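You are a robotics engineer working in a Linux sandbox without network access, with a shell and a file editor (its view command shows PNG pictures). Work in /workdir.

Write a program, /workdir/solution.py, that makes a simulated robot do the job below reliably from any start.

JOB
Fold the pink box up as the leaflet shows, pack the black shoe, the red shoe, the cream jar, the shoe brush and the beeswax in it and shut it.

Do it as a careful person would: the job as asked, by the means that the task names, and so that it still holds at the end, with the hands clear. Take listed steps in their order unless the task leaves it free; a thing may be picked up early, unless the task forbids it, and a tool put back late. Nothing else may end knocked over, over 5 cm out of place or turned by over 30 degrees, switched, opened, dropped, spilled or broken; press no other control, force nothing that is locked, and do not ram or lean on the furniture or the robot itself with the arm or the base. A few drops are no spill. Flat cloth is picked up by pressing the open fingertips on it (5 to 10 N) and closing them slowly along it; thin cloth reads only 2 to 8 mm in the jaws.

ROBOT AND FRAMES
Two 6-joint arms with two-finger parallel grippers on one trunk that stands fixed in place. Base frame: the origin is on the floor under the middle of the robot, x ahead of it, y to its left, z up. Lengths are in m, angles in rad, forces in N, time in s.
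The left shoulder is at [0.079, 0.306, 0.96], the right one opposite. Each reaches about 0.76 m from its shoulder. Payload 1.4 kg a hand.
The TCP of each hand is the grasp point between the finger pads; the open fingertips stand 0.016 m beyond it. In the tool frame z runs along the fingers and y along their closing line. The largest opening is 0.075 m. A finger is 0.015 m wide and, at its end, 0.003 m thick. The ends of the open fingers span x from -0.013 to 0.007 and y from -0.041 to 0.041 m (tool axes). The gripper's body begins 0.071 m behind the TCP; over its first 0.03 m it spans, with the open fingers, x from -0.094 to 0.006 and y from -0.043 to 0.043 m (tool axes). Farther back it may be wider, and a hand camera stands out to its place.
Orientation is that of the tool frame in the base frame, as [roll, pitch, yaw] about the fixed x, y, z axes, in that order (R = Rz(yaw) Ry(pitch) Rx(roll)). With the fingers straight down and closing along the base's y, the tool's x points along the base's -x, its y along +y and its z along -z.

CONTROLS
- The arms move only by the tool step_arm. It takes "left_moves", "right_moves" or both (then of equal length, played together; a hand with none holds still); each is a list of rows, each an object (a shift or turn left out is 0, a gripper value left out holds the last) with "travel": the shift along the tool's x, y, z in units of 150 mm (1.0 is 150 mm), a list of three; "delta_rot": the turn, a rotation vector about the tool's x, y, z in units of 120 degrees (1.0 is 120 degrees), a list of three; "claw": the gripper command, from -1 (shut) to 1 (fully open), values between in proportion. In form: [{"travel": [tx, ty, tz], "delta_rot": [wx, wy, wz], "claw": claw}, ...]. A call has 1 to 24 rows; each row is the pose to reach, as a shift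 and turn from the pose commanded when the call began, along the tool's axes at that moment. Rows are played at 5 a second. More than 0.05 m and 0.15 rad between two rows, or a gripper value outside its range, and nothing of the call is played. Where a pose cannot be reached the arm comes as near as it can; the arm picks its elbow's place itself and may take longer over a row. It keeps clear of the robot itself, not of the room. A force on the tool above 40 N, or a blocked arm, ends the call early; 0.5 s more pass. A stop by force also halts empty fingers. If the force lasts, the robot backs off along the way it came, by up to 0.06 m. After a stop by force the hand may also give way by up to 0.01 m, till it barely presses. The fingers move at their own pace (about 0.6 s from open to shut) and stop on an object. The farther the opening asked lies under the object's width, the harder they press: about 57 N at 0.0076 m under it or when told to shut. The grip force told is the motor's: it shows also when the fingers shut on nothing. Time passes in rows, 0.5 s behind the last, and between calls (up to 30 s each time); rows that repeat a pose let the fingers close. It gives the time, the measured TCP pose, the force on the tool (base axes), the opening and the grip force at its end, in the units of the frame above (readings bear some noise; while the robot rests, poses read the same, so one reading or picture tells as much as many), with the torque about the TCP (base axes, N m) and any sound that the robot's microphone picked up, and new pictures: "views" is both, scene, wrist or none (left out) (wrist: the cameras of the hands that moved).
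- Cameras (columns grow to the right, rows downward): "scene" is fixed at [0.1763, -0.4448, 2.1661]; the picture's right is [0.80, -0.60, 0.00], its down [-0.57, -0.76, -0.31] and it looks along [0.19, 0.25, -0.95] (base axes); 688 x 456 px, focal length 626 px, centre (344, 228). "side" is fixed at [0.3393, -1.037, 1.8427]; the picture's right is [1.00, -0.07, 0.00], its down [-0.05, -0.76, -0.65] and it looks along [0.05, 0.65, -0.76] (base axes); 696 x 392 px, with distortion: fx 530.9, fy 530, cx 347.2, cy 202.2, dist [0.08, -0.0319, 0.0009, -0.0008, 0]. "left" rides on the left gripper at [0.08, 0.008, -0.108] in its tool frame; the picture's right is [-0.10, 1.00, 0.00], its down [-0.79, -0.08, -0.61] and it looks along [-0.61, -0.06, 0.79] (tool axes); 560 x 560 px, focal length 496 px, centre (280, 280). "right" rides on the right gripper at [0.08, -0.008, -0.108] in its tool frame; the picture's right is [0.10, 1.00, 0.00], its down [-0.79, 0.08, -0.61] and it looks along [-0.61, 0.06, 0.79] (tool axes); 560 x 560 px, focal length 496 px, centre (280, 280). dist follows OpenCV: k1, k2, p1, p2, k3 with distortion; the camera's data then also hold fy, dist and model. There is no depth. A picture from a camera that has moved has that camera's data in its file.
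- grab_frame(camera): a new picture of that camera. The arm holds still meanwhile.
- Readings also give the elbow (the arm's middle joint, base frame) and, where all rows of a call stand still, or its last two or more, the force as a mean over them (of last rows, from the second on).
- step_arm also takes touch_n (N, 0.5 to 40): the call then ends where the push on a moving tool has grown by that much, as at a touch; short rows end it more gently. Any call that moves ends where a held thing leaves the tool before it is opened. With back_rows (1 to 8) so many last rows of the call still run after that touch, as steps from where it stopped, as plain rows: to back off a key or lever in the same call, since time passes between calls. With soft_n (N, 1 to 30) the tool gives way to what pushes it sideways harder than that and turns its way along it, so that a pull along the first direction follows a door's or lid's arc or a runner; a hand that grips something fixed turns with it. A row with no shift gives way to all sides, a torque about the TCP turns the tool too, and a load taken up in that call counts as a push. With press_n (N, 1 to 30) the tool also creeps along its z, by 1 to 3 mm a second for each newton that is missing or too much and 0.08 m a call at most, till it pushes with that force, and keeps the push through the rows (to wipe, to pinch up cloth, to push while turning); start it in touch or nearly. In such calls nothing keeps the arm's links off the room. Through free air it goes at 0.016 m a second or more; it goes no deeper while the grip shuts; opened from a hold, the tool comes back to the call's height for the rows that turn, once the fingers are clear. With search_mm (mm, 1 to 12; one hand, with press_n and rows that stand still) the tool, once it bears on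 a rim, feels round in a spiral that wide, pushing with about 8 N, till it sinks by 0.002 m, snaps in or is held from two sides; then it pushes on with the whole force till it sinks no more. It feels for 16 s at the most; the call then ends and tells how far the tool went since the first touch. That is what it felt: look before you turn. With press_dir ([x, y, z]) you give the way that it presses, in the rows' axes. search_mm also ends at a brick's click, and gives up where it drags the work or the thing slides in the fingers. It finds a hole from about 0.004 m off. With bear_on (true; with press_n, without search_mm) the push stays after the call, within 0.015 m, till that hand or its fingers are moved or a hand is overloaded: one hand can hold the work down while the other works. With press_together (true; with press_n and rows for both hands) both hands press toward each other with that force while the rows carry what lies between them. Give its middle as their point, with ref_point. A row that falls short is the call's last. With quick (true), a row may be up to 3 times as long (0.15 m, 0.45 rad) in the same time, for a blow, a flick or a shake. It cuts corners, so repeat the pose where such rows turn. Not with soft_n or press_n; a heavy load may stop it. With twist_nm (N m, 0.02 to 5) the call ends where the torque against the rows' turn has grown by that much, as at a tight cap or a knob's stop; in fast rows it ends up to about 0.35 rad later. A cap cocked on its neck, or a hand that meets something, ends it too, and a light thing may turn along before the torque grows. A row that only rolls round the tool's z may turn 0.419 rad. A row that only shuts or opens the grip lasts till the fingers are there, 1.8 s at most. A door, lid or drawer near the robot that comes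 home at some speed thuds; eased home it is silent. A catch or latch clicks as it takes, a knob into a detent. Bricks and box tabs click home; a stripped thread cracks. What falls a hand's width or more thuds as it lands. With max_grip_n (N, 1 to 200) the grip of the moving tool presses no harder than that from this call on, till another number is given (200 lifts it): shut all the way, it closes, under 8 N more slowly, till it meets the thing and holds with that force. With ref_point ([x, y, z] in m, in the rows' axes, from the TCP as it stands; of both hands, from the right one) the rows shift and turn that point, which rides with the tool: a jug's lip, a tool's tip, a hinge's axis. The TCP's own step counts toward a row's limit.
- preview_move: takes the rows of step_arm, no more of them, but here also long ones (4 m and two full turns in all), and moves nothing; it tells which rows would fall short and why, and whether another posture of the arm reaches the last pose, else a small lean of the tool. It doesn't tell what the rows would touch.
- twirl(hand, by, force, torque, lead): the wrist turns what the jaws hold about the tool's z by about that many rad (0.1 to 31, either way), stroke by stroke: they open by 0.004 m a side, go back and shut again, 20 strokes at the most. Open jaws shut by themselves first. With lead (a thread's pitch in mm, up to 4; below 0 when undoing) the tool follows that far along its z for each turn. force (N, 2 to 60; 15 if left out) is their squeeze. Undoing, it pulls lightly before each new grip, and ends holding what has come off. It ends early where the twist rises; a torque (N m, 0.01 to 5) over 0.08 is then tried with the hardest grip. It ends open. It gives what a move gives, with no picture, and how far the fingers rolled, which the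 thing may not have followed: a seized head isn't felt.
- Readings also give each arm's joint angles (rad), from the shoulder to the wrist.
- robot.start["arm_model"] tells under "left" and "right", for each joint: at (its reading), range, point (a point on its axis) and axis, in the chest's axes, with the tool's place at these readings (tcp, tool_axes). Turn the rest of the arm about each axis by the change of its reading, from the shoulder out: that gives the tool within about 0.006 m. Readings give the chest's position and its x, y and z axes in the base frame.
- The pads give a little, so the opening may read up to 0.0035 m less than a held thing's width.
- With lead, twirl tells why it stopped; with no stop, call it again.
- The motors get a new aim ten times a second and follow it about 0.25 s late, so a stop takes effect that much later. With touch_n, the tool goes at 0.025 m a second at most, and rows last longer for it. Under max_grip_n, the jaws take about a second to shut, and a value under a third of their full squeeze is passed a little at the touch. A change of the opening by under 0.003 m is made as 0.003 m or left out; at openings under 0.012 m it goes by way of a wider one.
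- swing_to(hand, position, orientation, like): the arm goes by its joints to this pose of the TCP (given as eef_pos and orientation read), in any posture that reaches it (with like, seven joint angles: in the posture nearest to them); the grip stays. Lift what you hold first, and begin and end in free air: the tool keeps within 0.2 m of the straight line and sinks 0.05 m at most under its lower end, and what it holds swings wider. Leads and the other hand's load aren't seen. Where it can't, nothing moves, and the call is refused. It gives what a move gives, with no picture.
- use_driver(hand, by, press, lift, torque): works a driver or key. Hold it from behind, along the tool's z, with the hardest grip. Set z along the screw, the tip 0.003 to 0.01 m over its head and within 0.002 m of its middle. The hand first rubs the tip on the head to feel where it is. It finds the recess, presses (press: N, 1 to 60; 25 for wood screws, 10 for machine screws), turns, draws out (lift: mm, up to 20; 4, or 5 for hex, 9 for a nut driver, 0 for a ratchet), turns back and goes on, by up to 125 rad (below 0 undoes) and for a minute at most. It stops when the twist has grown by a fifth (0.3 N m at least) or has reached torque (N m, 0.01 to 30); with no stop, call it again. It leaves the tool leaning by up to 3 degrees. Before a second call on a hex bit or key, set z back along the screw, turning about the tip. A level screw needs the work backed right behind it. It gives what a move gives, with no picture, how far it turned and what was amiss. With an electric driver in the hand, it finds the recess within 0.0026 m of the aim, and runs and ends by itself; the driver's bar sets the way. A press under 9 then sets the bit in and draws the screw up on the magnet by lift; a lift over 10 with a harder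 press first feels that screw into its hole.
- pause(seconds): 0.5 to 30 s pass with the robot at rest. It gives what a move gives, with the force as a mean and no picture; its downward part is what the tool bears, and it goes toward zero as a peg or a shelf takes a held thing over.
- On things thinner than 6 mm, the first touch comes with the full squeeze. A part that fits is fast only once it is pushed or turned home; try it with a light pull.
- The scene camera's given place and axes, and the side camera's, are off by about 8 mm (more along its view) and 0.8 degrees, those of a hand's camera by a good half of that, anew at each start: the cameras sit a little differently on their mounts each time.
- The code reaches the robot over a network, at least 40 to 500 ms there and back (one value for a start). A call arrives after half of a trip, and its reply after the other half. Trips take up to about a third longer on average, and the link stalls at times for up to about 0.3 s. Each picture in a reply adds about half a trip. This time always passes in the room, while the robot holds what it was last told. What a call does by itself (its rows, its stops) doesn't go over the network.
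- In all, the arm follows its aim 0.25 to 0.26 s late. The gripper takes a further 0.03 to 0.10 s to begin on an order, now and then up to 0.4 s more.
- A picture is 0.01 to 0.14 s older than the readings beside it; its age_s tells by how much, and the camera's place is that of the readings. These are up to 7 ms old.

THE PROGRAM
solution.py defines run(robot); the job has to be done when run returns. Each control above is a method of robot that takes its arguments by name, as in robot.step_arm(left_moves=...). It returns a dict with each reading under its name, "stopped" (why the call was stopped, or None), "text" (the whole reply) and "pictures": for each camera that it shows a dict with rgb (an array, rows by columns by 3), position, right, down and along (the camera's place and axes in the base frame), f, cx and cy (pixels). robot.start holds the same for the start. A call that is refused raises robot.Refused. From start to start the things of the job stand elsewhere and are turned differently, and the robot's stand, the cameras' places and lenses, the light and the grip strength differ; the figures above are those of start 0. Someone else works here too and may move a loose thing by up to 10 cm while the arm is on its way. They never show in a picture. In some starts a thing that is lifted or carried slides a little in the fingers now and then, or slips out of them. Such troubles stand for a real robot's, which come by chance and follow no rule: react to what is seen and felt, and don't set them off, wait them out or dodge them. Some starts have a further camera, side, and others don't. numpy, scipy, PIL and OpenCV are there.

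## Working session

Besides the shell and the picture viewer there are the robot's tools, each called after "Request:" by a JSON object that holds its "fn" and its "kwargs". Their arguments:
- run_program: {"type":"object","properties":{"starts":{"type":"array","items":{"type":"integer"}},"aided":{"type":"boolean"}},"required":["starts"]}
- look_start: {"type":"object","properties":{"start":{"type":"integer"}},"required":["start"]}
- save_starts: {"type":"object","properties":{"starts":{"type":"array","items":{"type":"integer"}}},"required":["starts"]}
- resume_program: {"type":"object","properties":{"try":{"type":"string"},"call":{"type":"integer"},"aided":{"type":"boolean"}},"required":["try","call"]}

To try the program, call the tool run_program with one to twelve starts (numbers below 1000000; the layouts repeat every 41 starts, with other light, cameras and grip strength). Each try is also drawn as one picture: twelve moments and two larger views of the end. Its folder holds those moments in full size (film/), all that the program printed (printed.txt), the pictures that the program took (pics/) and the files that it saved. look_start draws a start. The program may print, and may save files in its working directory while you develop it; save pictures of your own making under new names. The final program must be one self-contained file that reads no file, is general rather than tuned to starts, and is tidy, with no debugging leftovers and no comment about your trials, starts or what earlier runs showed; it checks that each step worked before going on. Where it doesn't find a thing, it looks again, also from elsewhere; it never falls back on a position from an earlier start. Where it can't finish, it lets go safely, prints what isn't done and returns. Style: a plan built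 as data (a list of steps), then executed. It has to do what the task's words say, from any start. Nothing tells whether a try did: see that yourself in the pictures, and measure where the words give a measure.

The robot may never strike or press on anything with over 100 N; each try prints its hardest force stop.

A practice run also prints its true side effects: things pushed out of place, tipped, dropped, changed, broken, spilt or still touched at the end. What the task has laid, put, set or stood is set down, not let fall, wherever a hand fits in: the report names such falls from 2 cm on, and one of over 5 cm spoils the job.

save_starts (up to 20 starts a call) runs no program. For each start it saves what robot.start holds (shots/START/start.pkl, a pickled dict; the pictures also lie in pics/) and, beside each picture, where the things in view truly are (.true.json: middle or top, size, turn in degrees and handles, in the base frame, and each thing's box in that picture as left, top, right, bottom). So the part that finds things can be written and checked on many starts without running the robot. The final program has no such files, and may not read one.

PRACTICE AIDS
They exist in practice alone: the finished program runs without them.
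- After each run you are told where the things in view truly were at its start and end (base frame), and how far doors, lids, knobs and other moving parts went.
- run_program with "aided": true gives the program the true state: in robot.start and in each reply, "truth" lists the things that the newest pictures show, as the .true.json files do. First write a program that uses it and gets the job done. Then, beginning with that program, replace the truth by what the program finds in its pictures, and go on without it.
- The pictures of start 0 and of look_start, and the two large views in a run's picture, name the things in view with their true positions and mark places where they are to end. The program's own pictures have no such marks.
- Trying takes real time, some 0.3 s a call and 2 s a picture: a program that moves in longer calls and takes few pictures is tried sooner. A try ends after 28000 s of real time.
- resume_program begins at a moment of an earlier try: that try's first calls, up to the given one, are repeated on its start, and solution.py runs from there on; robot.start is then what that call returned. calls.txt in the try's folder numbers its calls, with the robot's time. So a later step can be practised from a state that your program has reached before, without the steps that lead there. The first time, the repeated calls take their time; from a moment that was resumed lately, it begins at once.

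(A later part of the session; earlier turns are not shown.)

```bash
cd /workdir
cat > t2.py <<'EOF'
import re
src=open('t1.py').read(); exec(src[:src.index('for v in V:\n')])
th,V=pickle.load(open('v/fit.pkl','rb')); un=lambda t:(t[:H.size].reshape(-1,2),t[H.size:].reshape(-1,2))
Hh,Ss=un(th); X,N=pts(Hh*[1.006,1.005]+[0,.2],Ss*[1.006,1.005]+[0,.2])
pose=lambda v,x:(v['p0']+x[:3],Rot.from_rotvec(x[3:]).as_matrix()@v['R0'])
def rs(v,x,X):
    i,tg,n,z=v['m']; return np.r_[((proj(v['pic'],*pose(v,x),np.c_[X[i,:2],z])-tg)*n).sum(1),x[:3]/0.05,x[3:]/0.2]
out=[]
for v in V:
    v['pk']=pink(v['pic']['rgb']); v['fm']=cv2.dilate(cv2.morphologyEx((v['pk'][1]<90).astype(np.uint8),cv2.MORPH_OPEN,np.ones((9,9))),np.ones((9,9)))
    for rg in (6,3,3):
        v['m']=measure(v,*pose(v,v['x']),X,N,rg); r=least_squares(lambda x:rs(v,x,X),v['x'],loss='cauchy',f_scale=.5,x_scale=.01); v['x']=r.x
    out.append(dict(h=v['h'],r=v.get('r'),box=v['box'],pose=pose(v,r.x),C=np.linalg.inv(r.jac.T@r.jac),q=v['q'],cam=cam(v['pic']),cmd=v.get('cmd')))
pickle.dump(out,open('v/poses.pkl','wb'))
EOF
python3 t2.py; cat > t3.py <<'EOF'
from lib0 import *
import pickle
from scipy.optimize import least_squares
D=pickle.load(open('v/poses.pkl','rb'))
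def grav(h,q):
    def U(q):
        p,R,L=fk(h,q,True); return 9.81*(1.3*(L[0][2]+L[1][2])/2+1.0*(L[1][2]+L[2][2])/2+0.45*L[2][2]+0.4*L[3][2]+0.75*(p+R@[-0.03,0,-0.1])[2])
    return np.array([(U(q+1e-5*np.eye(7)[j])-U(q))/1e-5 for j in JI])
for run in (D[:28],D[29:57]):
  for mode in ('off','off+mount','off+mount+grav'):
    vs=[v for v in run if v['q']<0.45]
    def f(x,raw=False):
        o=np.array([*vs[0]['box']['top'][:2],0.74])+np.r_[x[0:2],0]; B=Rz(vs[0]['box']['yaw']+np.degrees(x[2])); res=[x[:2]/5e-4,[x[2]/0.006]]; E=[]
        for k,h in enumerate(HANDS):
            y=x[3+18*k:21+18*k]; res+=[y[:6]/0.04,y[6:9]/(0.004 if 'mount' in mode else 1e-6),y[9:12]/(0.008 if 'mount' in mode else 1e-6),y[12:]/(np.array([.005,.005,.005,.05,.05,.05]) if 'grav' in mode else 1e-7)]
            for v in vs:
                if v['h']!=h: continue
                q=np.array(v['r'][h+'_joint angles']); p0,R0=np.array(v['r'][h+'_eef_pos']),rpy(v['r'][h+'_orientation']); q=ik(h,p0,R0)[0]
                cp,cR=R0.T@(v['cam'][0]-p0),R0.T@Rot.from_matrix(v['cam'][1]).as_matrix()
                if 'g' not in v: v['g']=grav(h,q)
                q[JI]+=y[:6]-y[12:]*v['g']; p,R=fk(h,q); P=B.T@(p+R@(cp+y[6:9])-o); Q=B.T@R@Rot.from_rotvec(y[9:12]).as_matrix()@cR
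                e=np.r_[v['pose'][0]-P,Rot.from_matrix(v['pose'][1]@Q.T).as_rotvec()]; E.append(np.r_[e[:3]*1000,np.degrees(e[3:])])
                C=v['C']+np.diag([1e-6]*3+[2e-5]*3); res.append(np.linalg.solve(np.linalg.cholesky(C),e))
        return np.array(E) if raw else np.concatenate(res)
    r=least_squares(f,np.zeros(39),x_scale=0.01,loss='soft_l1'); x=r.x
    print(mode,'cost',round(r.cost),'med|e|',np.median(abs(f(x,True)),0).round(2))
    for k in range(2):
        y=x[3+18*k:21+18*k]; print('   off',np.degrees(y[:6]).round(1),'mount',(y[6:9]*1000).round(1),np.degrees(y[9:12]).round(2),'c',y[12:].round(4))
print('sd',np.median([np.sqrt(np.diag(v['C']))*[1e3,1e3,1e3,57,57,57] for v in D],0).round(2))
EOF
python3 t3.py
```

```text
Traceback (most recent call last):
  File "/workdir/t3.py", line 25, in <module>
    r=least_squares(f,np.zeros(39),x_scale=0.01,loss='soft_l1'); x=r.x
  File "/workdir/t3.py", line 14, in f
    for k,h in enumerate(HANDS):
                         ^^^^^
NameError: name 'HANDS' is not defined
```

```bash
cd /workdir && sed -i "s/^import pickle/import pickle; HANDS=('left','right')/" t3.py && python3 t3.py 2>&1 | tail -22
```

```text
off cost 132 med|e| [1.66 1.83 0.75 0.2  0.12 0.17]
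   off [ 1.7 -1.3 -0.1 -1.   2.1 -3.4] mount [ 0.  0. -0.] [-0.  0. -0.] c [-0.  0.  0.  0. -0.  0.]
   off [-0.1 -0.1 -0.6  1.2  1.9  2.4] mount [ 0. -0. -0.] [0. 0. 0.] c [-0.  0.  0.  0.  0.  0.]
off+mount cost 44 med|e| [1.01 0.83 0.73 0.17 0.17 0.18]
   off [ 1.7 -0.3  0.9 -3.   1.9 -3.8] mount [ 6.7  3.5 -8.3] [-0.46 -0.05  0.  ] c [-0.  0.  0.  0.  0.  0.]
   off [ 0.   0.1 -0.1  0.4  1.8  3. ] mount [ 1.  -0.5 -3.7] [0.16 0.09 0.09] c [-0.  0.  0.  0.  0.  0.]
off+mount+grav cost 39 med|e| [0.84 1.01 0.71 0.12 0.13 0.11]
   off [ 1.7 -0.8  0.5 -2.7  1.9 -3.7] mount [ 6.6  3.2 -7.1] [-0.47  0.06  0.01] c [-0.      0.0006  0.001   0.0123  0.0105  0.014 ]
   off [-0.  -0.2  0.2  0.7  1.7  2.9] mount [ 1.2 -0.5 -2.2] [0.16 0.22 0.09] c [-0.      0.0004 -0.0016  0.0126  0.0175  0.0282]
off cost 153 med|e| [3.02 2.54 1.27 0.28 0.32 0.12]
   off [-1.  -0.2  0.1  1.9 -1.4 -2.1] mount [ 0. -0. -0.] [ 0. -0.  0.] c [-0.  0.  0.  0.  0. -0.]
   off [-1.5  0.5 -2.8  5.9  0.  -0.4] mount [ 0. -0. -0.] [0. 0. 0.] c [-0. -0. -0.  0. -0.  0.]
off+mount cost 54 med|e| [0.99 0.54 0.72 0.14 0.19 0.09]
   off [-0.3  0.6  0.   1.4 -0.7 -1.6] mount [ 5.8 -1.6 -3.8] [ 0.45 -0.65  0.1 ] c [-0.  0.  0.  0. -0.  0.]
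   off [-0.9  1.4 -1.4  3.9  0.   0.5] mount [  8.5   1.  -10.2] [ 0.3  -0.06 -0.02] c [-0. -0.  0.  0.  0.  0.]
off+mount+grav cost 49 med|e| [0.82 0.46 0.75 0.1  0.17 0.06]
   off [-0.3  0.1 -0.2  1.4 -0.7 -1.5] mount [ 5.7 -1.3 -3. ] [ 0.43 -0.68  0.09] c [-0.      0.0005  0.001   0.0161 -0.0007  0.0024]
   off [-0.9  1.6 -1.8  4.2  0.   0.5] mount [ 8.6  1.  -9.1] [ 0.26  0.06 -0.02] c [-0.     -0.0005  0.0007  0.0157  0.0171  0.008 ]
sd [1.7  1.49 1.28 0.26 0.26 0.1 ]
```

```bash
cd /workdir
python3 - <<'EOF'
from lib0 import *
import pickle
D=pickle.load(open('runs/036_start18/views.pkl','rb')); out=[]
for h in ('left','right'):
    I=np.max([v['pic']['rgb'].mean(2) for v in D if v['h']==h][:5],0).astype(np.uint8); v=[v for v in D if v['h']==h][0]
    p,R=np.array(v['r'][h+'_eef_pos']),rpy(v['r'][h+'_orientation']); pic=v['pic']; c=np.c_[pic['right'],pic['down'],pic['along']]
    print(R.T@(pic['position']-p),R.T@c,pic['f'],v['r'][h+'_finger_gap'])
    I=cv2.cvtColor(cv2.resize(I,None,fx=1.25,fy=1.25),cv2.COLOR_GRAY2BGR)
    for s in (1,-1):
        for X in ([6,37.5,16],[-6,37.5,16],[6,40.5,16],[6,44.5,-4],[-50,37.5,-29],[6,61.5,-39]):
            x=(p+R@(np.array(X)*[1,s,1]/1000)-pic['position'])@c; u=(x[:2]/x[2]*pic['f']+280)*1.25; cv2.circle(I,tuple(map(int,u)),2,(0,0,255),-1)
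    out.append(I)
cv2.imwrite('v/a.png',np.hstack(out))
EOF
```

```text
[ 0.0794  0.008  -0.1088] [[-0.0986 -0.7873 -0.6087]
 [ 0.9952 -0.0767 -0.0619]
 [ 0.0021 -0.6118  0.791 ]] 495.9 0.0751
[ 0.08   -0.0081 -0.1076] [[ 0.096  -0.7865 -0.6101]
 [ 0.9954  0.0767  0.0576]
 [ 0.0015 -0.6128  0.7902]] 495.9 0.0751
```

View /workdir/v/a.png

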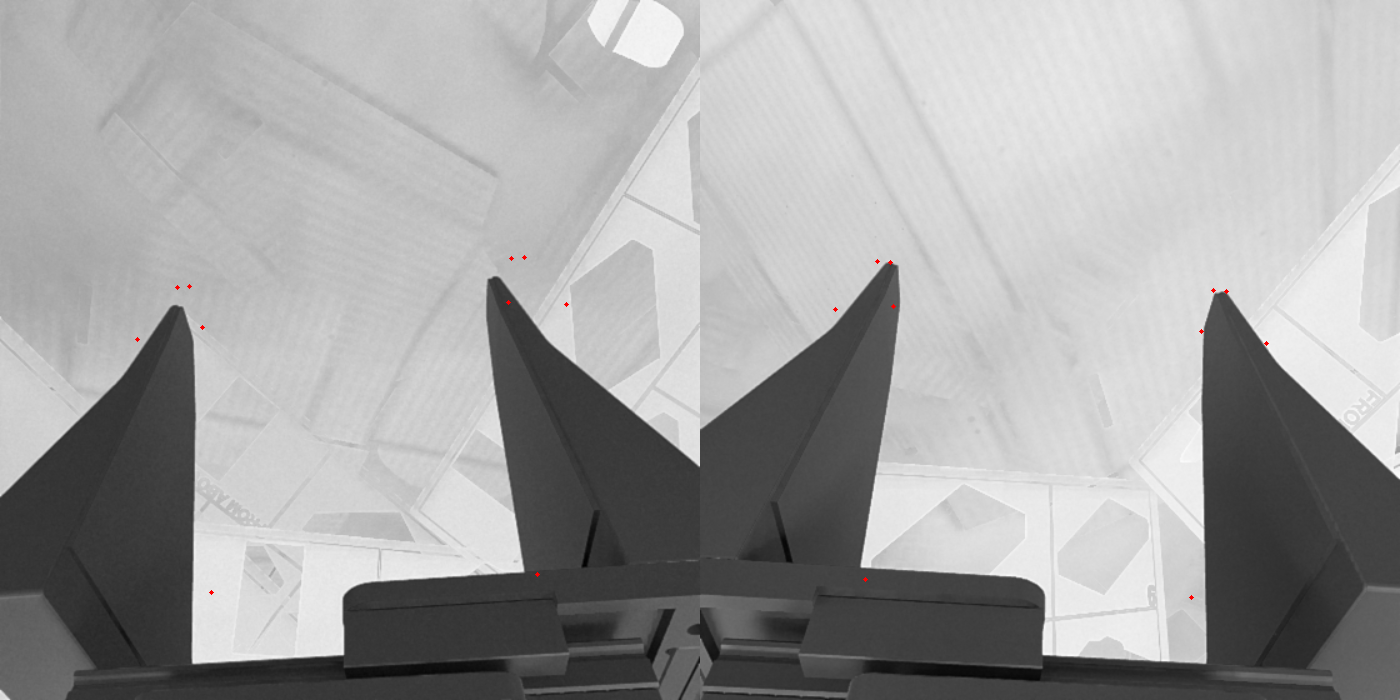

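```bash
cd /workdir && cat > t4.py <<'EOF'
from t0 import *
V=[]
for n in range(60):
    s=pickle.load(open(f'shots/{n}/start.pkl','rb'))
    for h in ('left','right'):
        pic=s['pictures'][h]; p,R=np.array(s[h+'_eef_pos']),rpy(s[h+'_orientation']); c,C=cam(pic)
        V.append(dict(h=h,pic=pic,p=R.T@(c-p),R=Rot.from_matrix(R.T@C).as_matrix(),g=s[h+'_finger_gap'],I=np.log(cv2.GaussianBlur(pic['rgb'].max(2).astype(np.float32),(0,0),0.8)+8),x=np.zeros(6)))
for h in ('left','right'):
    P=np.array([v['p'] for v in V if v['h']==h])*1000; print(h,P.mean(0),P.std(0),np.std([v['pic']['f'] for v in V]))
F=np.array([(-45,0,-24),(-5,0,16),(6,0,16),(6,3,16),(6,7,-4),(6,20,-31)],float)
free=[(0,0),(1,0),(2,2),(3,1),(4,1),(4,2),(5,1),(2,0)]
def shape(t):
    G=F.copy()
    for (i,j),d in zip(free,t): G[i,j]+=d
    G[1,2]=G[3,2]=G[2,2]; G[3:,0]=G[2,0]; return G
T=[(0,np.linspace(.05,.93,14)),(1,np.linspace(.2,.8,4)),(2,np.array([.35,.5,.65,.5])),(3,np.linspace(.12,.85,8)),(4,np.linspace(.12,.9,10))]
def pts(G,g):
    X=np.concatenate([G[i]+t[:,None]*(G[i+1]-G[i]) for i,t in T])/1000+[0,g/2,0]; D=np.concatenate([np.tile(G[i+1]-G[i],(len(t),1)) for i,t in T])
    return np.r_[X,X*[1,-1,1]],np.r_[D,-D*[1,-1,1]]
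pose=lambda v,x:(v['p']+x[:3],Rot.from_rotvec(x[3:]).as_matrix()@v['R'])
def meas(v,X,D,rg):
    p,R=pose(v,v['x']); u=proj(v['pic'],p,R,X); t=proj(v['pic'],p,R,X+D*1e-5)-u; n=np.c_[t[:,1],-t[:,0]]; n/=np.linalg.norm(n,axis=1)[:,None]
    s=np.arange(-rg-2,rg+2.1,.5); g=u[:,None]+n[:,None]*s[None,:,None]; a=map_coordinates(v['I'],[g[...,1],g[...,0]],order=1,mode='nearest')
    a=np.exp(a); d=(a[:,4:]-a[:,:-4]); k=d.argmax(1); i=np.arange(len(k)); ok=(d[i,k]>20)&(k>0)&(k<d.shape[1]-1); k=np.clip(k,1,d.shape[1]-2)
    A,B,C=d[i,k-1],d[i,k],d[i,k+1]; off=s[2:-2][k]+.25*(A-C)/np.minimum(A-2*B+C,-1e-9); return np.where(ok)[0],(u+n*off[:,None])[ok],n[ok]
def rs(v,x,X): i,tg,n=v['m']; return np.r_[((proj(v['pic'],*pose(v,x),X[i])-tg)*n).sum(1),x[:3]/.004*.5,x[3:]/.007*.5]
t=np.zeros(len(free))
for it,rg in enumerate((35,25,12,8,5,4,3,3,3,3,3)):
    Hs=np.eye(len(t))/25; g=-t/25
    for v in V:
        X,D=pts(shape(t),v['g']); v['m']=meas(v,X,D,rg); fs=max(.5,rg/6); r=least_squares(lambda x:rs(v,x,X),v['x'],loss='cauchy',f_scale=fs,x_scale=.01); v['x']=r.x
        f=rs(v,r.x,X); v['q']=np.percentile(abs(f[:-6]),75) if len(f)>50 else 9; w=1/np.sqrt(1+(f/fs)**2); w[-6:]=1
        if it<3 or v['q']>1.5: continue
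        Jx=np.array([(rs(v,r.x+1e-6*e,X)-f)/1e-6 for e in np.eye(6)]).T*w[:,None]; Jt=np.array([(rs(v,r.x,pts(shape(t+1e-3*e),v['g'])[0])-f)/1e-3 for e in np.eye(len(t))]).T*w[:,None]
        Q=Jt-Jx@np.linalg.solve(Jx.T@Jx,Jx.T@Jt); Hs+=Q.T@Q; g-=Q.T@(f*w)
    t+=np.linalg.solve(Hs,g)
print(shape(t).round(2)); ok=[v for v in V if v['q']<.6]; print(len(ok),np.median([v['q'] for v in V]))
for h in ('left','right'):
    x=np.array([v['x'] for v in ok if v['h']==h])*[1e3,1e3,1e3,57,57,57]; print(h,x.mean(0).round(2),x.std(0).round(2))
for n in (18,13): print(n,[(V[2*n+k]['x']*[1e3,1e3,1e3,57,57,57]).round(1) for k in (0,1)])
EOF
python3 t4.py
```

```text
left [  79.7832    7.8896 -108.6641] [0.3597 0.2966 0.2528] 1.1368683772161603e-13
right [  79.7348   -7.8194 -107.4713] [0.6126 0.3284 0.4533] 1.1368683772161603e-13
[[-34.28   0.   -24.  ]
 [ -6.22   0.    15.04]
 [  6.55   0.    15.04]
 [  6.55   2.73  15.04]
 [  6.55   7.46 -11.94]
 [  6.55  15.39 -31.  ]]
119 0.3014190062712417
left [-0.31  0.11  1.22  0.06  0.1   0.14] [4.55 3.1  5.16 0.3  0.27 0.24]
right [-0.06 -0.34 -0.52 -0.17  0.15 -0.12] [3.84 2.99 4.63 0.28 0.28 0.25]
18 [array([ 7.1,  3.7, -4.8, -0.5,  0.2,  0.2]), array([ 1.3, -1.1, -3.4,  0. ,  0.4, -0.2])]
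13 [array([ 5.6, -1. , -3.1,  0.5, -0.4,  0.2]), array([  8.7,   0.4, -12.2,   0.2,  -0. ,  -0.2])]
```

```bash
cd /workdir; ls; cat lib0.py
```

```text
__pycache__
dry.py
e1.py
e2.py
e3.py
e4.py
e5.py
e6.py
e7.py
g0.py
k0.py
k1.py
lib0.py
lib1.py
lib2.py
log.pkl
mk.sh
mont.py
pics
runs
shots
solution.py
start0
t0.py
t1.py
t2.py
t3.py
t4.py
tab.py
tab2.py
v
import numpy as np, cv2, time, json
from scipy.spatial.transform import Rotation as Rot
np.set_printoptions(precision=4, suppress=True, linewidth=200)
def rpy(o): return Rot.from_euler('xyz', o).as_matrix()
def torpy(R): return Rot.from_matrix(R).as_euler('xyz').tolist()
def Rz(a): return Rot.from_euler('z', a, degrees=True).as_matrix()
def Ry(a): return Rot.from_euler('y', a, degrees=True).as_matrix()
def Rx(a): return Rot.from_euler('x', a, degrees=True).as_matrix()
DOWN = np.diag([-1., 1, -1])
BASE = {'left': np.array([0.06, 0.3, 0.96]), 'right': np.array([0.06, -0.3, 0.96])}
SIGN = {'left': -1, 'right': 1}
LO = np.array([-2.583, -1.536, 0, 0.035, -1.536, 0.035, -2.059]); HI = np.array([3.019, 2.059, 0, 3.054, 1.536, 3.107, 2.059])
def _r(axis, a):
    c, s = np.cos(a), np.sin(a)
    return np.array({'x': [[1,0,0],[0,c,-s],[0,s,c]], 'y': [[c,0,s],[0,1,0],[-s,0,c]], 'z': [[c,-s,0],[s,c,0],[0,0,1]]}[axis])
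TOOL0 = np.array([[0, 0, 1.], [0, 1, 0], [-1, 0, 0]])
def fk(hand, q, links=False):
    s = SIGN[hand]
    R = _r('z', s*q[0]); sh = BASE[hand] + R@[0.02, 0, 0]
    R = R@_r('y', q[1]); el = sh + R@[0, 0, 0.264]
    R = R@_r('y', q[3]-np.pi/2); w1 = el + R@[0.245, 0, 0.06]
    R = R@_r('y', q[4]); w2 = w1 + R@[0.074, 0, 0]
    R = R@_r('z', -s*(q[5]-np.pi/2))@_r('x', s*q[6])@TOOL0
    p = w2 + R@[0.044, 0, 0.1664]
    return (p, R, [sh, el, w1, w2]) if links else (p, R)
def ik(hand, p, R):
    """joint angles and margin (rad; <0 unreachable)"""
    s = SIGN[hand]
    w2 = np.asarray(p) - R@[0.044, 0, 0.1664] - BASE[hand]
    a = np.arctan2(w2[1], w2[0]); Rp = _r('z', -a)@R@TOOL0.T
    z = Rp[:, 0]; yaw = np.arcsin(np.clip(z[1], -1, 1)); pitch = np.arctan2(-z[2], z[0])
    M = (_r('y', pitch)@_r('z', yaw)).T@Rp; roll = np.arctan2(M[2, 1], M[1, 1])
    u = np.hypot(w2[0], w2[1]) - 0.02 - 0.074*np.cos(pitch); v = w2[2] + 0.074*np.sin(pitch)
    d = np.hypot(u, v); l1, l2 = 0.264, np.hypot(0.245, 0.06)
    c = (d*d - l1*l1 - l2*l2)/(2*l1*l2); bend = np.arccos(np.clip(c, -1, 1))
    q2 = np.arctan2(u, v) - np.arctan2(l2*np.sin(bend), l1 + l2*np.cos(bend))
    q4 = bend + np.arctan2(0.06, 0.245)
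    q = np.array([s*a, q2, 0, q4, pitch - q2 - q4 + np.pi/2, np.pi/2 - s*yaw, s*roll])
    m = np.delete(np.minimum(q-LO, HI-q), 2).min()
    return q, min(m, (l1 + l2 - d)*10)
JI = [0, 1, 3, 4, 5, 6]
def jac(hand, q):
    p, R = fk(hand, q); J = np.zeros((6, 6))
    for k, j in enumerate(JI):
        d = np.array(q, float); d[j] += 1e-6; p2, R2 = fk(hand, d)
        J[:3, k] = (p2-p)/1e-6; J[3:, k] = Rot.from_matrix(R2@R.T).as_rotvec()/1e-6
    return J
STIFF = np.array([80, 80, 80, 10, 10, 10.])
def loaded(hand, p, R, F, at):
    """command pose for TCP pose p,R while tool point `at` exerts force F"""
    q = ik(hand, p, R)[0]; F = np.array(F, float)
    q[JI] += jac(hand, q).T@np.r_[F, np.cross(R@at, F)]/STIFF
    return fk(hand, q)
```

```bash
cd /workdir; cat lib1.py lib2.py mk.sh; cat t4.py
```

```text
HANDS = ('left', 'right')
SHORT = {'pink box '+k: v for k, v in {'left side':'SL','right side':'SR','left front ear':'FL','right front ear':'FR','left back ear':'BL','right back ear':'BR','front wall':'FW','wall top':'WT','inner wall':'IW','back wall':'BW','lid':'LID','left lid wing':'WL','right lid wing':'WR','lid flap':'FLAP'}.items()}
def slerp(R0, R1, t): return R0@Rot.from_rotvec(Rot.from_matrix(R0.T@R1).as_rotvec()*t).as_matrix()
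def ang(R0, R1): return np.linalg.norm(Rot.from_matrix(R0.T@R1).as_rotvec())
def tool(z, y):
    z = np.array(z, float); z /= np.linalg.norm(z); y = np.array(y, float); y -= z*(y@z); y /= np.linalg.norm(y)
    return np.c_[np.cross(y, z), y, z]
class Bot:
    def __init__(s, robot):
        s.robot = robot; s.T = {}; s.pics = {}; s.take(robot.start)
        s.cmd = {h: s.pose(h) for h in HANDS}; s.claw = {h: s.r[h+'_finger_gap']/0.0375-1 for h in HANDS}
    def now(s, k): return next((s.T[n]["now"] for n, v in SHORT.items() if v == k and n in s.T), -99)
    def take(s, r):
        if 'left_eef_pos' in r: s.r = r
        s.pics.update(r.get('pictures') or {})
        s.seen = [t['name'] for t in r.get('truth') or []]
        for t in r.get('truth') or []: s.T[t['name']] = t
        return r
    def pose(s, h): return np.array(s.r[h+'_eef_pos']), rpy(s.r[h+'_orientation'])
    def look(s, cam): s.take(s.robot.grab_frame(camera=cam)); return s.pics[cam]
    def boxframe(s):
        b = s.T['pink box inside']; return np.array([b['top'][0], b['top'][1], 0.74]), Rz(b['yaw'])
    def show(s, tag='', hs=HANDS):
        o, B = s.boxframe(); out = '%-10s t%.0f' % (tag, s.r['time'])
        for h in hs:
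            p, R = s.pose(h); tip = B.T@(p+R[:, 2]*0.016-o)*1000
            out += ' | %s tip %s err %s F %s g%.1f' % (h[0], np.round(tip, 1), np.round(B.T@(p-s.cmd[h][0])*1000, 1), np.round(B.T@s.r[h+'_ft_force'], 0), s.r[h+'_finger_gap']*1000)
        b = s.T['pink box']
        out += ' | box %s %.0f t%s ' % (np.round(b['centre'], 3), b['yaw'], b['tilt']) + ' '.join('%s%.0f' % (v, s.T[k]['now']) for k, v in SHORT.items() if k in s.seen and abs(s.T[k]['now']) > 0.5)
        print(' '.join(out.split()), s.r['stopped'] or '', s.r.get('sound', ''))
    def swing(s, h, p, R):
        q, m = ik(h, p, R)
        if m < 0: print('unreachable', h, p, q, m)
        s.take(s.robot.swing_to(hand=h, position=list(map(float, p)), orientation=torpy(R), like=q.tolist())); s.cmd[h] = (np.array(p, float), R)
    def play(s, paths, **kw):
        n = max(len(v) for v in paths.values())
        paths = {h: v+[v[-1]]*(n-len(v)) for h, v in paths.items()}
        for i in range(0, n, 24):
            a = {}
            for h, v in paths.items():
                p0, R0 = s.cmd[h]
                a[h+'_moves'] = [dict(travel=(R0.T@(p-p0)/0.15).tolist(), delta_rot=(Rot.from_matrix(R0.T@R).as_rotvec()/np.radians(120)).tolist(), claw=float(np.clip(c, -1, 1))) for p, R, c in v[i:i+24]]
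            r = s.take(s.robot.step_arm(**a, **kw))
            for h, v in paths.items():
                p, R, c = v[i:i+24][-1]; s.cmd[h] = (p, R); s.claw[h] = c
                if r['stopped'] or 'press_n' in kw: s.cmd[h] = s.pose(h)
            if r['stopped']: break
        return r
    def path(s, h, way, step=0.02, turn=0.12):
        p0, R0 = s.cmd[h]; c0 = s.claw[h]; rows = []
        for w in way:
            p, R, c = (list(w)+[None, None])[:3]
            p = p0 if p is None else np.array(p, float); R = R0 if R is None else R; c = c0 if c is None else c
            q, m = ik(h, p, R)
            if m < 0: print('unreachable', h, p, q, m)
            n = max(1, int(np.ceil(max(np.linalg.norm(p-p0)/step, ang(R0, R)/turn)-1e-6)))
            rows += [(p0+(p-p0)*k/n, slerp(R0, R, k/n), c0+(c-c0)*k/n) for k in range(1, n+1)]
            p0, R0, c0 = p, R, c
        return rows
    def go(s, h, *way, step=0.02, turn=0.12, **kw): return s.play({h: s.path(h, way, step, turn)}, **kw)
    def by(s, h, d, **kw): return s.go(h, (s.cmd[h][0]+np.array(d),), **kw)
LOG = []
_play = Bot.play
def _p(s, paths, **kw):
    r = _play(s, paths, **kw)
    for h in paths:
        LOG.append(dict(h=h, qc=ik(h, *s.cmd[h])[0], q=np.array(r[h+'_joint angles']), F=r[h+'_ft_force'], M=r[h+'_wrist_torque'], stop=r['stopped']))
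    import pickle; pickle.dump(LOG, open('log.pkl', 'wb'))
    return r
Bot.play = _p
_take = Bot.take
def _t(s, r):
    for l in r['text'].split('\n'):
        if not l.startswith(('left_', 'right_', 'time', 'chest', 'taken', 'stops so far', 'stopped in row', 'left joints allow', 'right joints allow')) and l.strip(): print('  !!', l[:260])
    return _take(s, r)
Bot.take = _t
cl=lambda g:g/37.5-1
class Flap:
    """crease at box-frame point c (mm), outward direction u; s picks which finger is the inner one"""
    def __init__(s,b,h,name,c,u,L,sg=None):
        s.b,s.h,s.name,s.L=b,h,name,L; o,B=b.boxframe(); s.o=o+B@np.array([c[0],c[1],0])/1000
        u=B@np.array([u[0],u[1],0.]); s.A=np.c_[u,np.cross([0,0,1],u),[0,0,1]]
        if sg is None: sg=max((1,-1),key=lambda k:min(ik(h,s.o,s.R(t,k))[1] for t in (-5,30)))
        s.sg=sg
    def R(s,t,sg=None): return s.A@Ry(-t)@Rz(90*(sg or s.sg))@DOWN
    def at(s,x,z,t,g,F=(0,0,0),c=None,y=0):
        pt=np.array([0,s.sg*g/2000,0.016]); R=s.R(t)
        p,R=loaded(s.h,s.o+s.A@np.array([x,y,z])/1000-R@pt,R,s.A@F,pt); return p,R,cl(g if c is None else c)
    def state(s):
        b,h=s.b,s.h; p,R=b.pose(h); g=b.r[h+'_finger_gap']
        s.ti=s.A.T@(p+R@[0,s.sg*g/2,0.016]-s.o)*1000; s.to=s.A.T@(p+R@[0,-s.sg*g/2,0.016]-s.o)*1000
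        y=s.A.T@R[:,1]*s.sg; s.t=np.degrees(np.arctan2(-y[2],-y[0])); s.M=(s.A.T@b.r[h+'_wrist_torque'])[1]; s.g=g*1000; s.F=s.A.T@b.r[h+'_ft_force']
    def show(s,tag):
        s.state(); b=s.b; names=s.name.split()
        print('%s in %.1f %.1f out %.1f %.1f t%.1f g%.1f G%.0f F%.0f,%.0f M%.2f %s'%(tag,s.ti[0],s.ti[2],s.to[0],s.to[2],s.t,s.g,b.r[s.h+'_grasp_force'],s.F[0],s.F[2],s.M,' '.join('%s%.1f'%(n,b.now(n)) for n in names)),b.T['pink box']['centre'][:2],(b.r['stopped'] or '')[:50])
    def go(s,*w,**k): return s.b.go(s.h,*w,**k)
    def settle(s,X,z,t,G):
        d=np.zeros(2)
        for i in range(4):
            s.go(s.at(X-d[0],z-d[1],t,G)); s.state(); e=s.ti[::2]-(X,z)
            if abs(e[0])<1.2: break
            d+=e*(1,0.5)
        return d
    def seat(s,X,G,P,z=80):
        s.b.swing(s.h,*s.at(X,z,0,G)[:2]); s.go(s.at(X,30,-10,G)); d=s.settle(X,20,-10,G)
        s.go(s.at(X-d[0],3,-10,G),s.at(X-d[0],0,-10,G),step=0.005); s.go(s.at(X,6,-10,G,P),step=0.006)
        for t in np.arange(-8,6,1):
            s.go(s.at(X,3,t,G,P),step=0.008); s.state()
            if s.M>0.15: break
        s.t0=t; s.show('seat')
    def arc(s,X,P,th0,ths,N,show=True):
        r=np.radians; d=-X; c=s.L*np.sin(r(th0)); g=d+s.L*np.cos(r(th0))
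        s.go(s.at(X,3,s.t0,g+2,P,c=g-6),max_grip_n=N); s.go(s.at(X,3,s.t0,g+2,P,c=g-6)); s.show('sq')
        d=s.g-s.L*np.cos(r(th0))
        for th in ths:
            E=np.array([d+s.L*np.cos(r(th)),s.L*np.sin(r(th))]); n=np.linalg.norm(E); g=np.sqrt(n*n-c*c)
            t=s.t0+np.degrees(np.arctan2(E[1],E[0])-np.arcsin(c/n))
            s.go(s.at(X,3,t,g,P,c=g-7))
            if show or th==ths[-1]: s.show('th%d'%th)
        return t
    def push(s,P,t): a=np.radians(max(t,0)*0.6); return (P*np.sin(a),0,-P*np.cos(a))
    def stroke(s,X,P,N,tmax,show=False,n=5):
        """squeeze, tilt to tmax about the inner tip, report"""
        r=np.radians; th0=s.b.now(s.name.split()[0]); d=-X; c=s.L*np.sin(r(th0)); g=d+s.L*np.cos(r(th0))+1
        s.go(s.at(X,3,s.t0,g+2,s.push(P,0))); s.go(s.at(X,3,s.t0,g,s.push(P,0),c=0),max_grip_n=N); s.go(s.at(X,3,s.t0,g,s.push(P,0),c=0)); s.show('sq')
        d=s.g-s.L*np.cos(r(th0)); ths=np.arange(th0,120,0.5); E=np.c_[d+s.L*np.cos(r(ths)),s.L*np.sin(r(ths))]; m=np.linalg.norm(E,axis=1)
        ts=np.degrees(np.arctan2(E[:,1],E[:,0])-np.arcsin(np.minimum(1,c/m))); gs=np.sqrt(np.maximum(m*m-c*c,9)); k=np.argmax(ts)+1
        rows=[s.at(X,3,s.t0+t,np.interp(t,ts[:k],gs[:k]),s.push(P,t),c=0) for t in np.linspace(0,tmax,n+1)[1:]]
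        s.b.play({s.h:rows}); s.show('up')
    def release(s,X,P,tmax,G):
        s.state(); s.go(s.at(X,3,s.t0+tmax,G,s.push(P,tmax)),s.at(X,3,s.t0+1,G,s.push(P,0))); s.show('rel')
    def ato(s,x,z,t,g,F=(0,0,0),y=0):
        pt=np.array([0,-s.sg*g/2000,0.016]); R=s.R(t)
        p,R=loaded(s.h,s.o+s.A@np.array([x,y,z])/1000-R@pt,R,s.A@F,pt); return p,R,cl(g)
    def brief(s):
        s.state(); print('(%.0f %.1f t%.0f F%.0f,%.0f %s)'%(s.to[0],s.to[2],s.t,s.F[0],s.F[2],' '.join('%.0f'%s.b.now(n) for n in s.name.split())),end=' ')
def hold(b,h,x,y,R,P=25,g=0):
    o,B=b.boxframe(); pt=np.array([0,0,0.016]); at=lambda z,F=0: (*loaded(h,o+B@np.array([x,y,z])/1000-R@pt,R,(0,0,-F),pt),cl(g))
    b.swing(h,*at(110)[:2]); b.go(h,at(25),at(8)); b.go(h,at(3,P),step=0.008); return at
def natural(h,p,lean=10):
    a=np.degrees(np.arctan2(*(p-BASE[h])[1::-1])); return Rz(a)@Ry(-lean)@DOWN
def park(b,h):
    s=-SIGN[h]; b.swing(h,np.array([0.28,s*0.42,0.97]),Rz(s*20)@DOWN)
def atc(s,th,rr,g,F=(0,0,0),c=None,off=0,y=0):
    """fingers along the flap at angle th, tips rr from the crease"""
    a=np.radians(th); R=s.R(th-90); pt=np.array([0,0,0.016])
    p=np.array([rr*np.cos(a)-off*np.sin(a),y,1.5+rr*np.sin(a)+off*np.cos(a)])+s.err
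    p,R=loaded(s.h,s.o+s.A@p/1000-s.R(th-90+s.dt)@pt,s.R(th-90+s.dt),s.A@F,pt); return p,R,cl(g if c is None else c)
Flap.atc=atc; Flap.err=np.zeros(3); Flap.dt=0
#!/bin/bash
cd /workdir; cat lib0.py lib1.py "$@" > solution.py; python3 -m py_compile solution.py
from t0 import *
V=[]
for n in range(60):
    s=pickle.load(open(f'shots/{n}/start.pkl','rb'))
    for h in ('left','right'):
        pic=s['pictures'][h]; p,R=np.array(s[h+'_eef_pos']),rpy(s[h+'_orientation']); c,C=cam(pic)
        V.append(dict(h=h,pic=pic,p=R.T@(c-p),R=Rot.from_matrix(R.T@C).as_matrix(),g=s[h+'_finger_gap'],I=np.log(cv2.GaussianBlur(pic['rgb'].max(2).astype(np.float32),(0,0),0.8)+8),x=np.zeros(6)))
for h in ('left','right'):
    P=np.array([v['p'] for v in V if v['h']==h])*1000; print(h,P.mean(0),P.std(0),np.std([v['pic']['f'] for v in V]))
F=np.array([(-45,0,-24),(-5,0,16),(6,0,16),(6,3,16),(6,7,-4),(6,20,-31)],float)
free=[(0,0),(1,0),(2,2),(3,1),(4,1),(4,2),(5,1),(2,0)]
def shape(t):
    G=F.copy()
    for (i,j),d in zip(free,t): G[i,j]+=d
    G[1,2]=G[3,2]=G[2,2]; G[3:,0]=G[2,0]; return G
T=[(0,np.linspace(.05,.93,14)),(1,np.linspace(.2,.8,4)),(2,np.array([.35,.5,.65,.5])),(3,np.linspace(.12,.85,8)),(4,np.linspace(.12,.9,10))]
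def pts(G,g):
    X=np.concatenate([G[i]+t[:,None]*(G[i+1]-G[i]) for i,t in T])/1000+[0,g/2,0]; D=np.concatenate([np.tile(G[i+1]-G[i],(len(t),1)) for i,t in T])
    return np.r_[X,X*[1,-1,1]],np.r_[D,-D*[1,-1,1]]
pose=lambda v,x:(v['p']+x[:3],Rot.from_rotvec(x[3:]).as_matrix()@v['R'])
def meas(v,X,D,rg):
    p,R=pose(v,v['x']); u=proj(v['pic'],p,R,X); t=proj(v['pic'],p,R,X+D*1e-5)-u; n=np.c_[t[:,1],-t[:,0]]; n/=np.linalg.norm(n,axis=1)[:,None]
    s=np.arange(-rg-2,rg+2.1,.5); g=u[:,None]+n[:,None]*s[None,:,None]; a=map_coordinates(v['I'],[g[...,1],g[...,0]],order=1,mode='nearest')
    a=np.exp(a); d=(a[:,4:]-a[:,:-4]); k=d.argmax(1); i=np.arange(len(k)); ok=(d[i,k]>20)&(k>0)&(k<d.shape[1]-1); k=np.clip(k,1,d.shape[1]-2)
    A,B,C=d[i,k-1],d[i,k],d[i,k+1]; off=s[2:-2][k]+.25*(A-C)/np.minimum(A-2*B+C,-1e-9); return np.where(ok)[0],(u+n*off[:,None])[ok],n[ok]
def rs(v,x,X): i,tg,n=v['m']; return np.r_[((proj(v['pic'],*pose(v,x),X[i])-tg)*n).sum(1),x[:3]/.004*.5,x[3:]/.007*.5]
t=np.zeros(len(free))
for it,rg in enumerate((35,25,12,8,5,4,3,3,3,3,3)):
    Hs=np.eye(len(t))/25; g=-t/25
    for v in V:
        X,D=pts(shape(t),v['g']); v['m']=meas(v,X,D,rg); fs=max(.5,rg/6); r=least_squares(lambda x:rs(v,x,X),v['x'],loss='cauchy',f_scale=fs,x_scale=.01); v['x']=r.x
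        f=rs(v,r.x,X); v['q']=np.percentile(abs(f[:-6]),75) if len(f)>50 else 9; w=1/np.sqrt(1+(f/fs)**2); w[-6:]=1
        if it<3 or v['q']>1.5: continue
        Jx=np.array([(rs(v,r.x+1e-6*e,X)-f)/1e-6 for e in np.eye(6)]).T*w[:,None]; Jt=np.array([(rs(v,r.x,pts(shape(t+1e-3*e),v['g'])[0])-f)/1e-3 for e in np.eye(len(t))]).T*w[:,None]
        Q=Jt-Jx@np.linalg.solve(Jx.T@Jx,Jx.T@Jt); Hs+=Q.T@Q; g-=Q.T@(f*w)
    t+=np.linalg.solve(Hs,g)
print(shape(t).round(2)); ok=[v for v in V if v['q']<.6]; print(len(ok),np.median([v['q'] for v in V]))
for h in ('left','right'):
    x=np.array([v['x'] for v in ok if v['h']==h])*[1e3,1e3,1e3,57,57,57]; print(h,x.mean(0).round(2),x.std(0).round(2))
for n in (18,13): print(n,[(V[2*n+k]['x']*[1e3,1e3,1e3,57,57,57]).round(1) for k in (0,1)])
```

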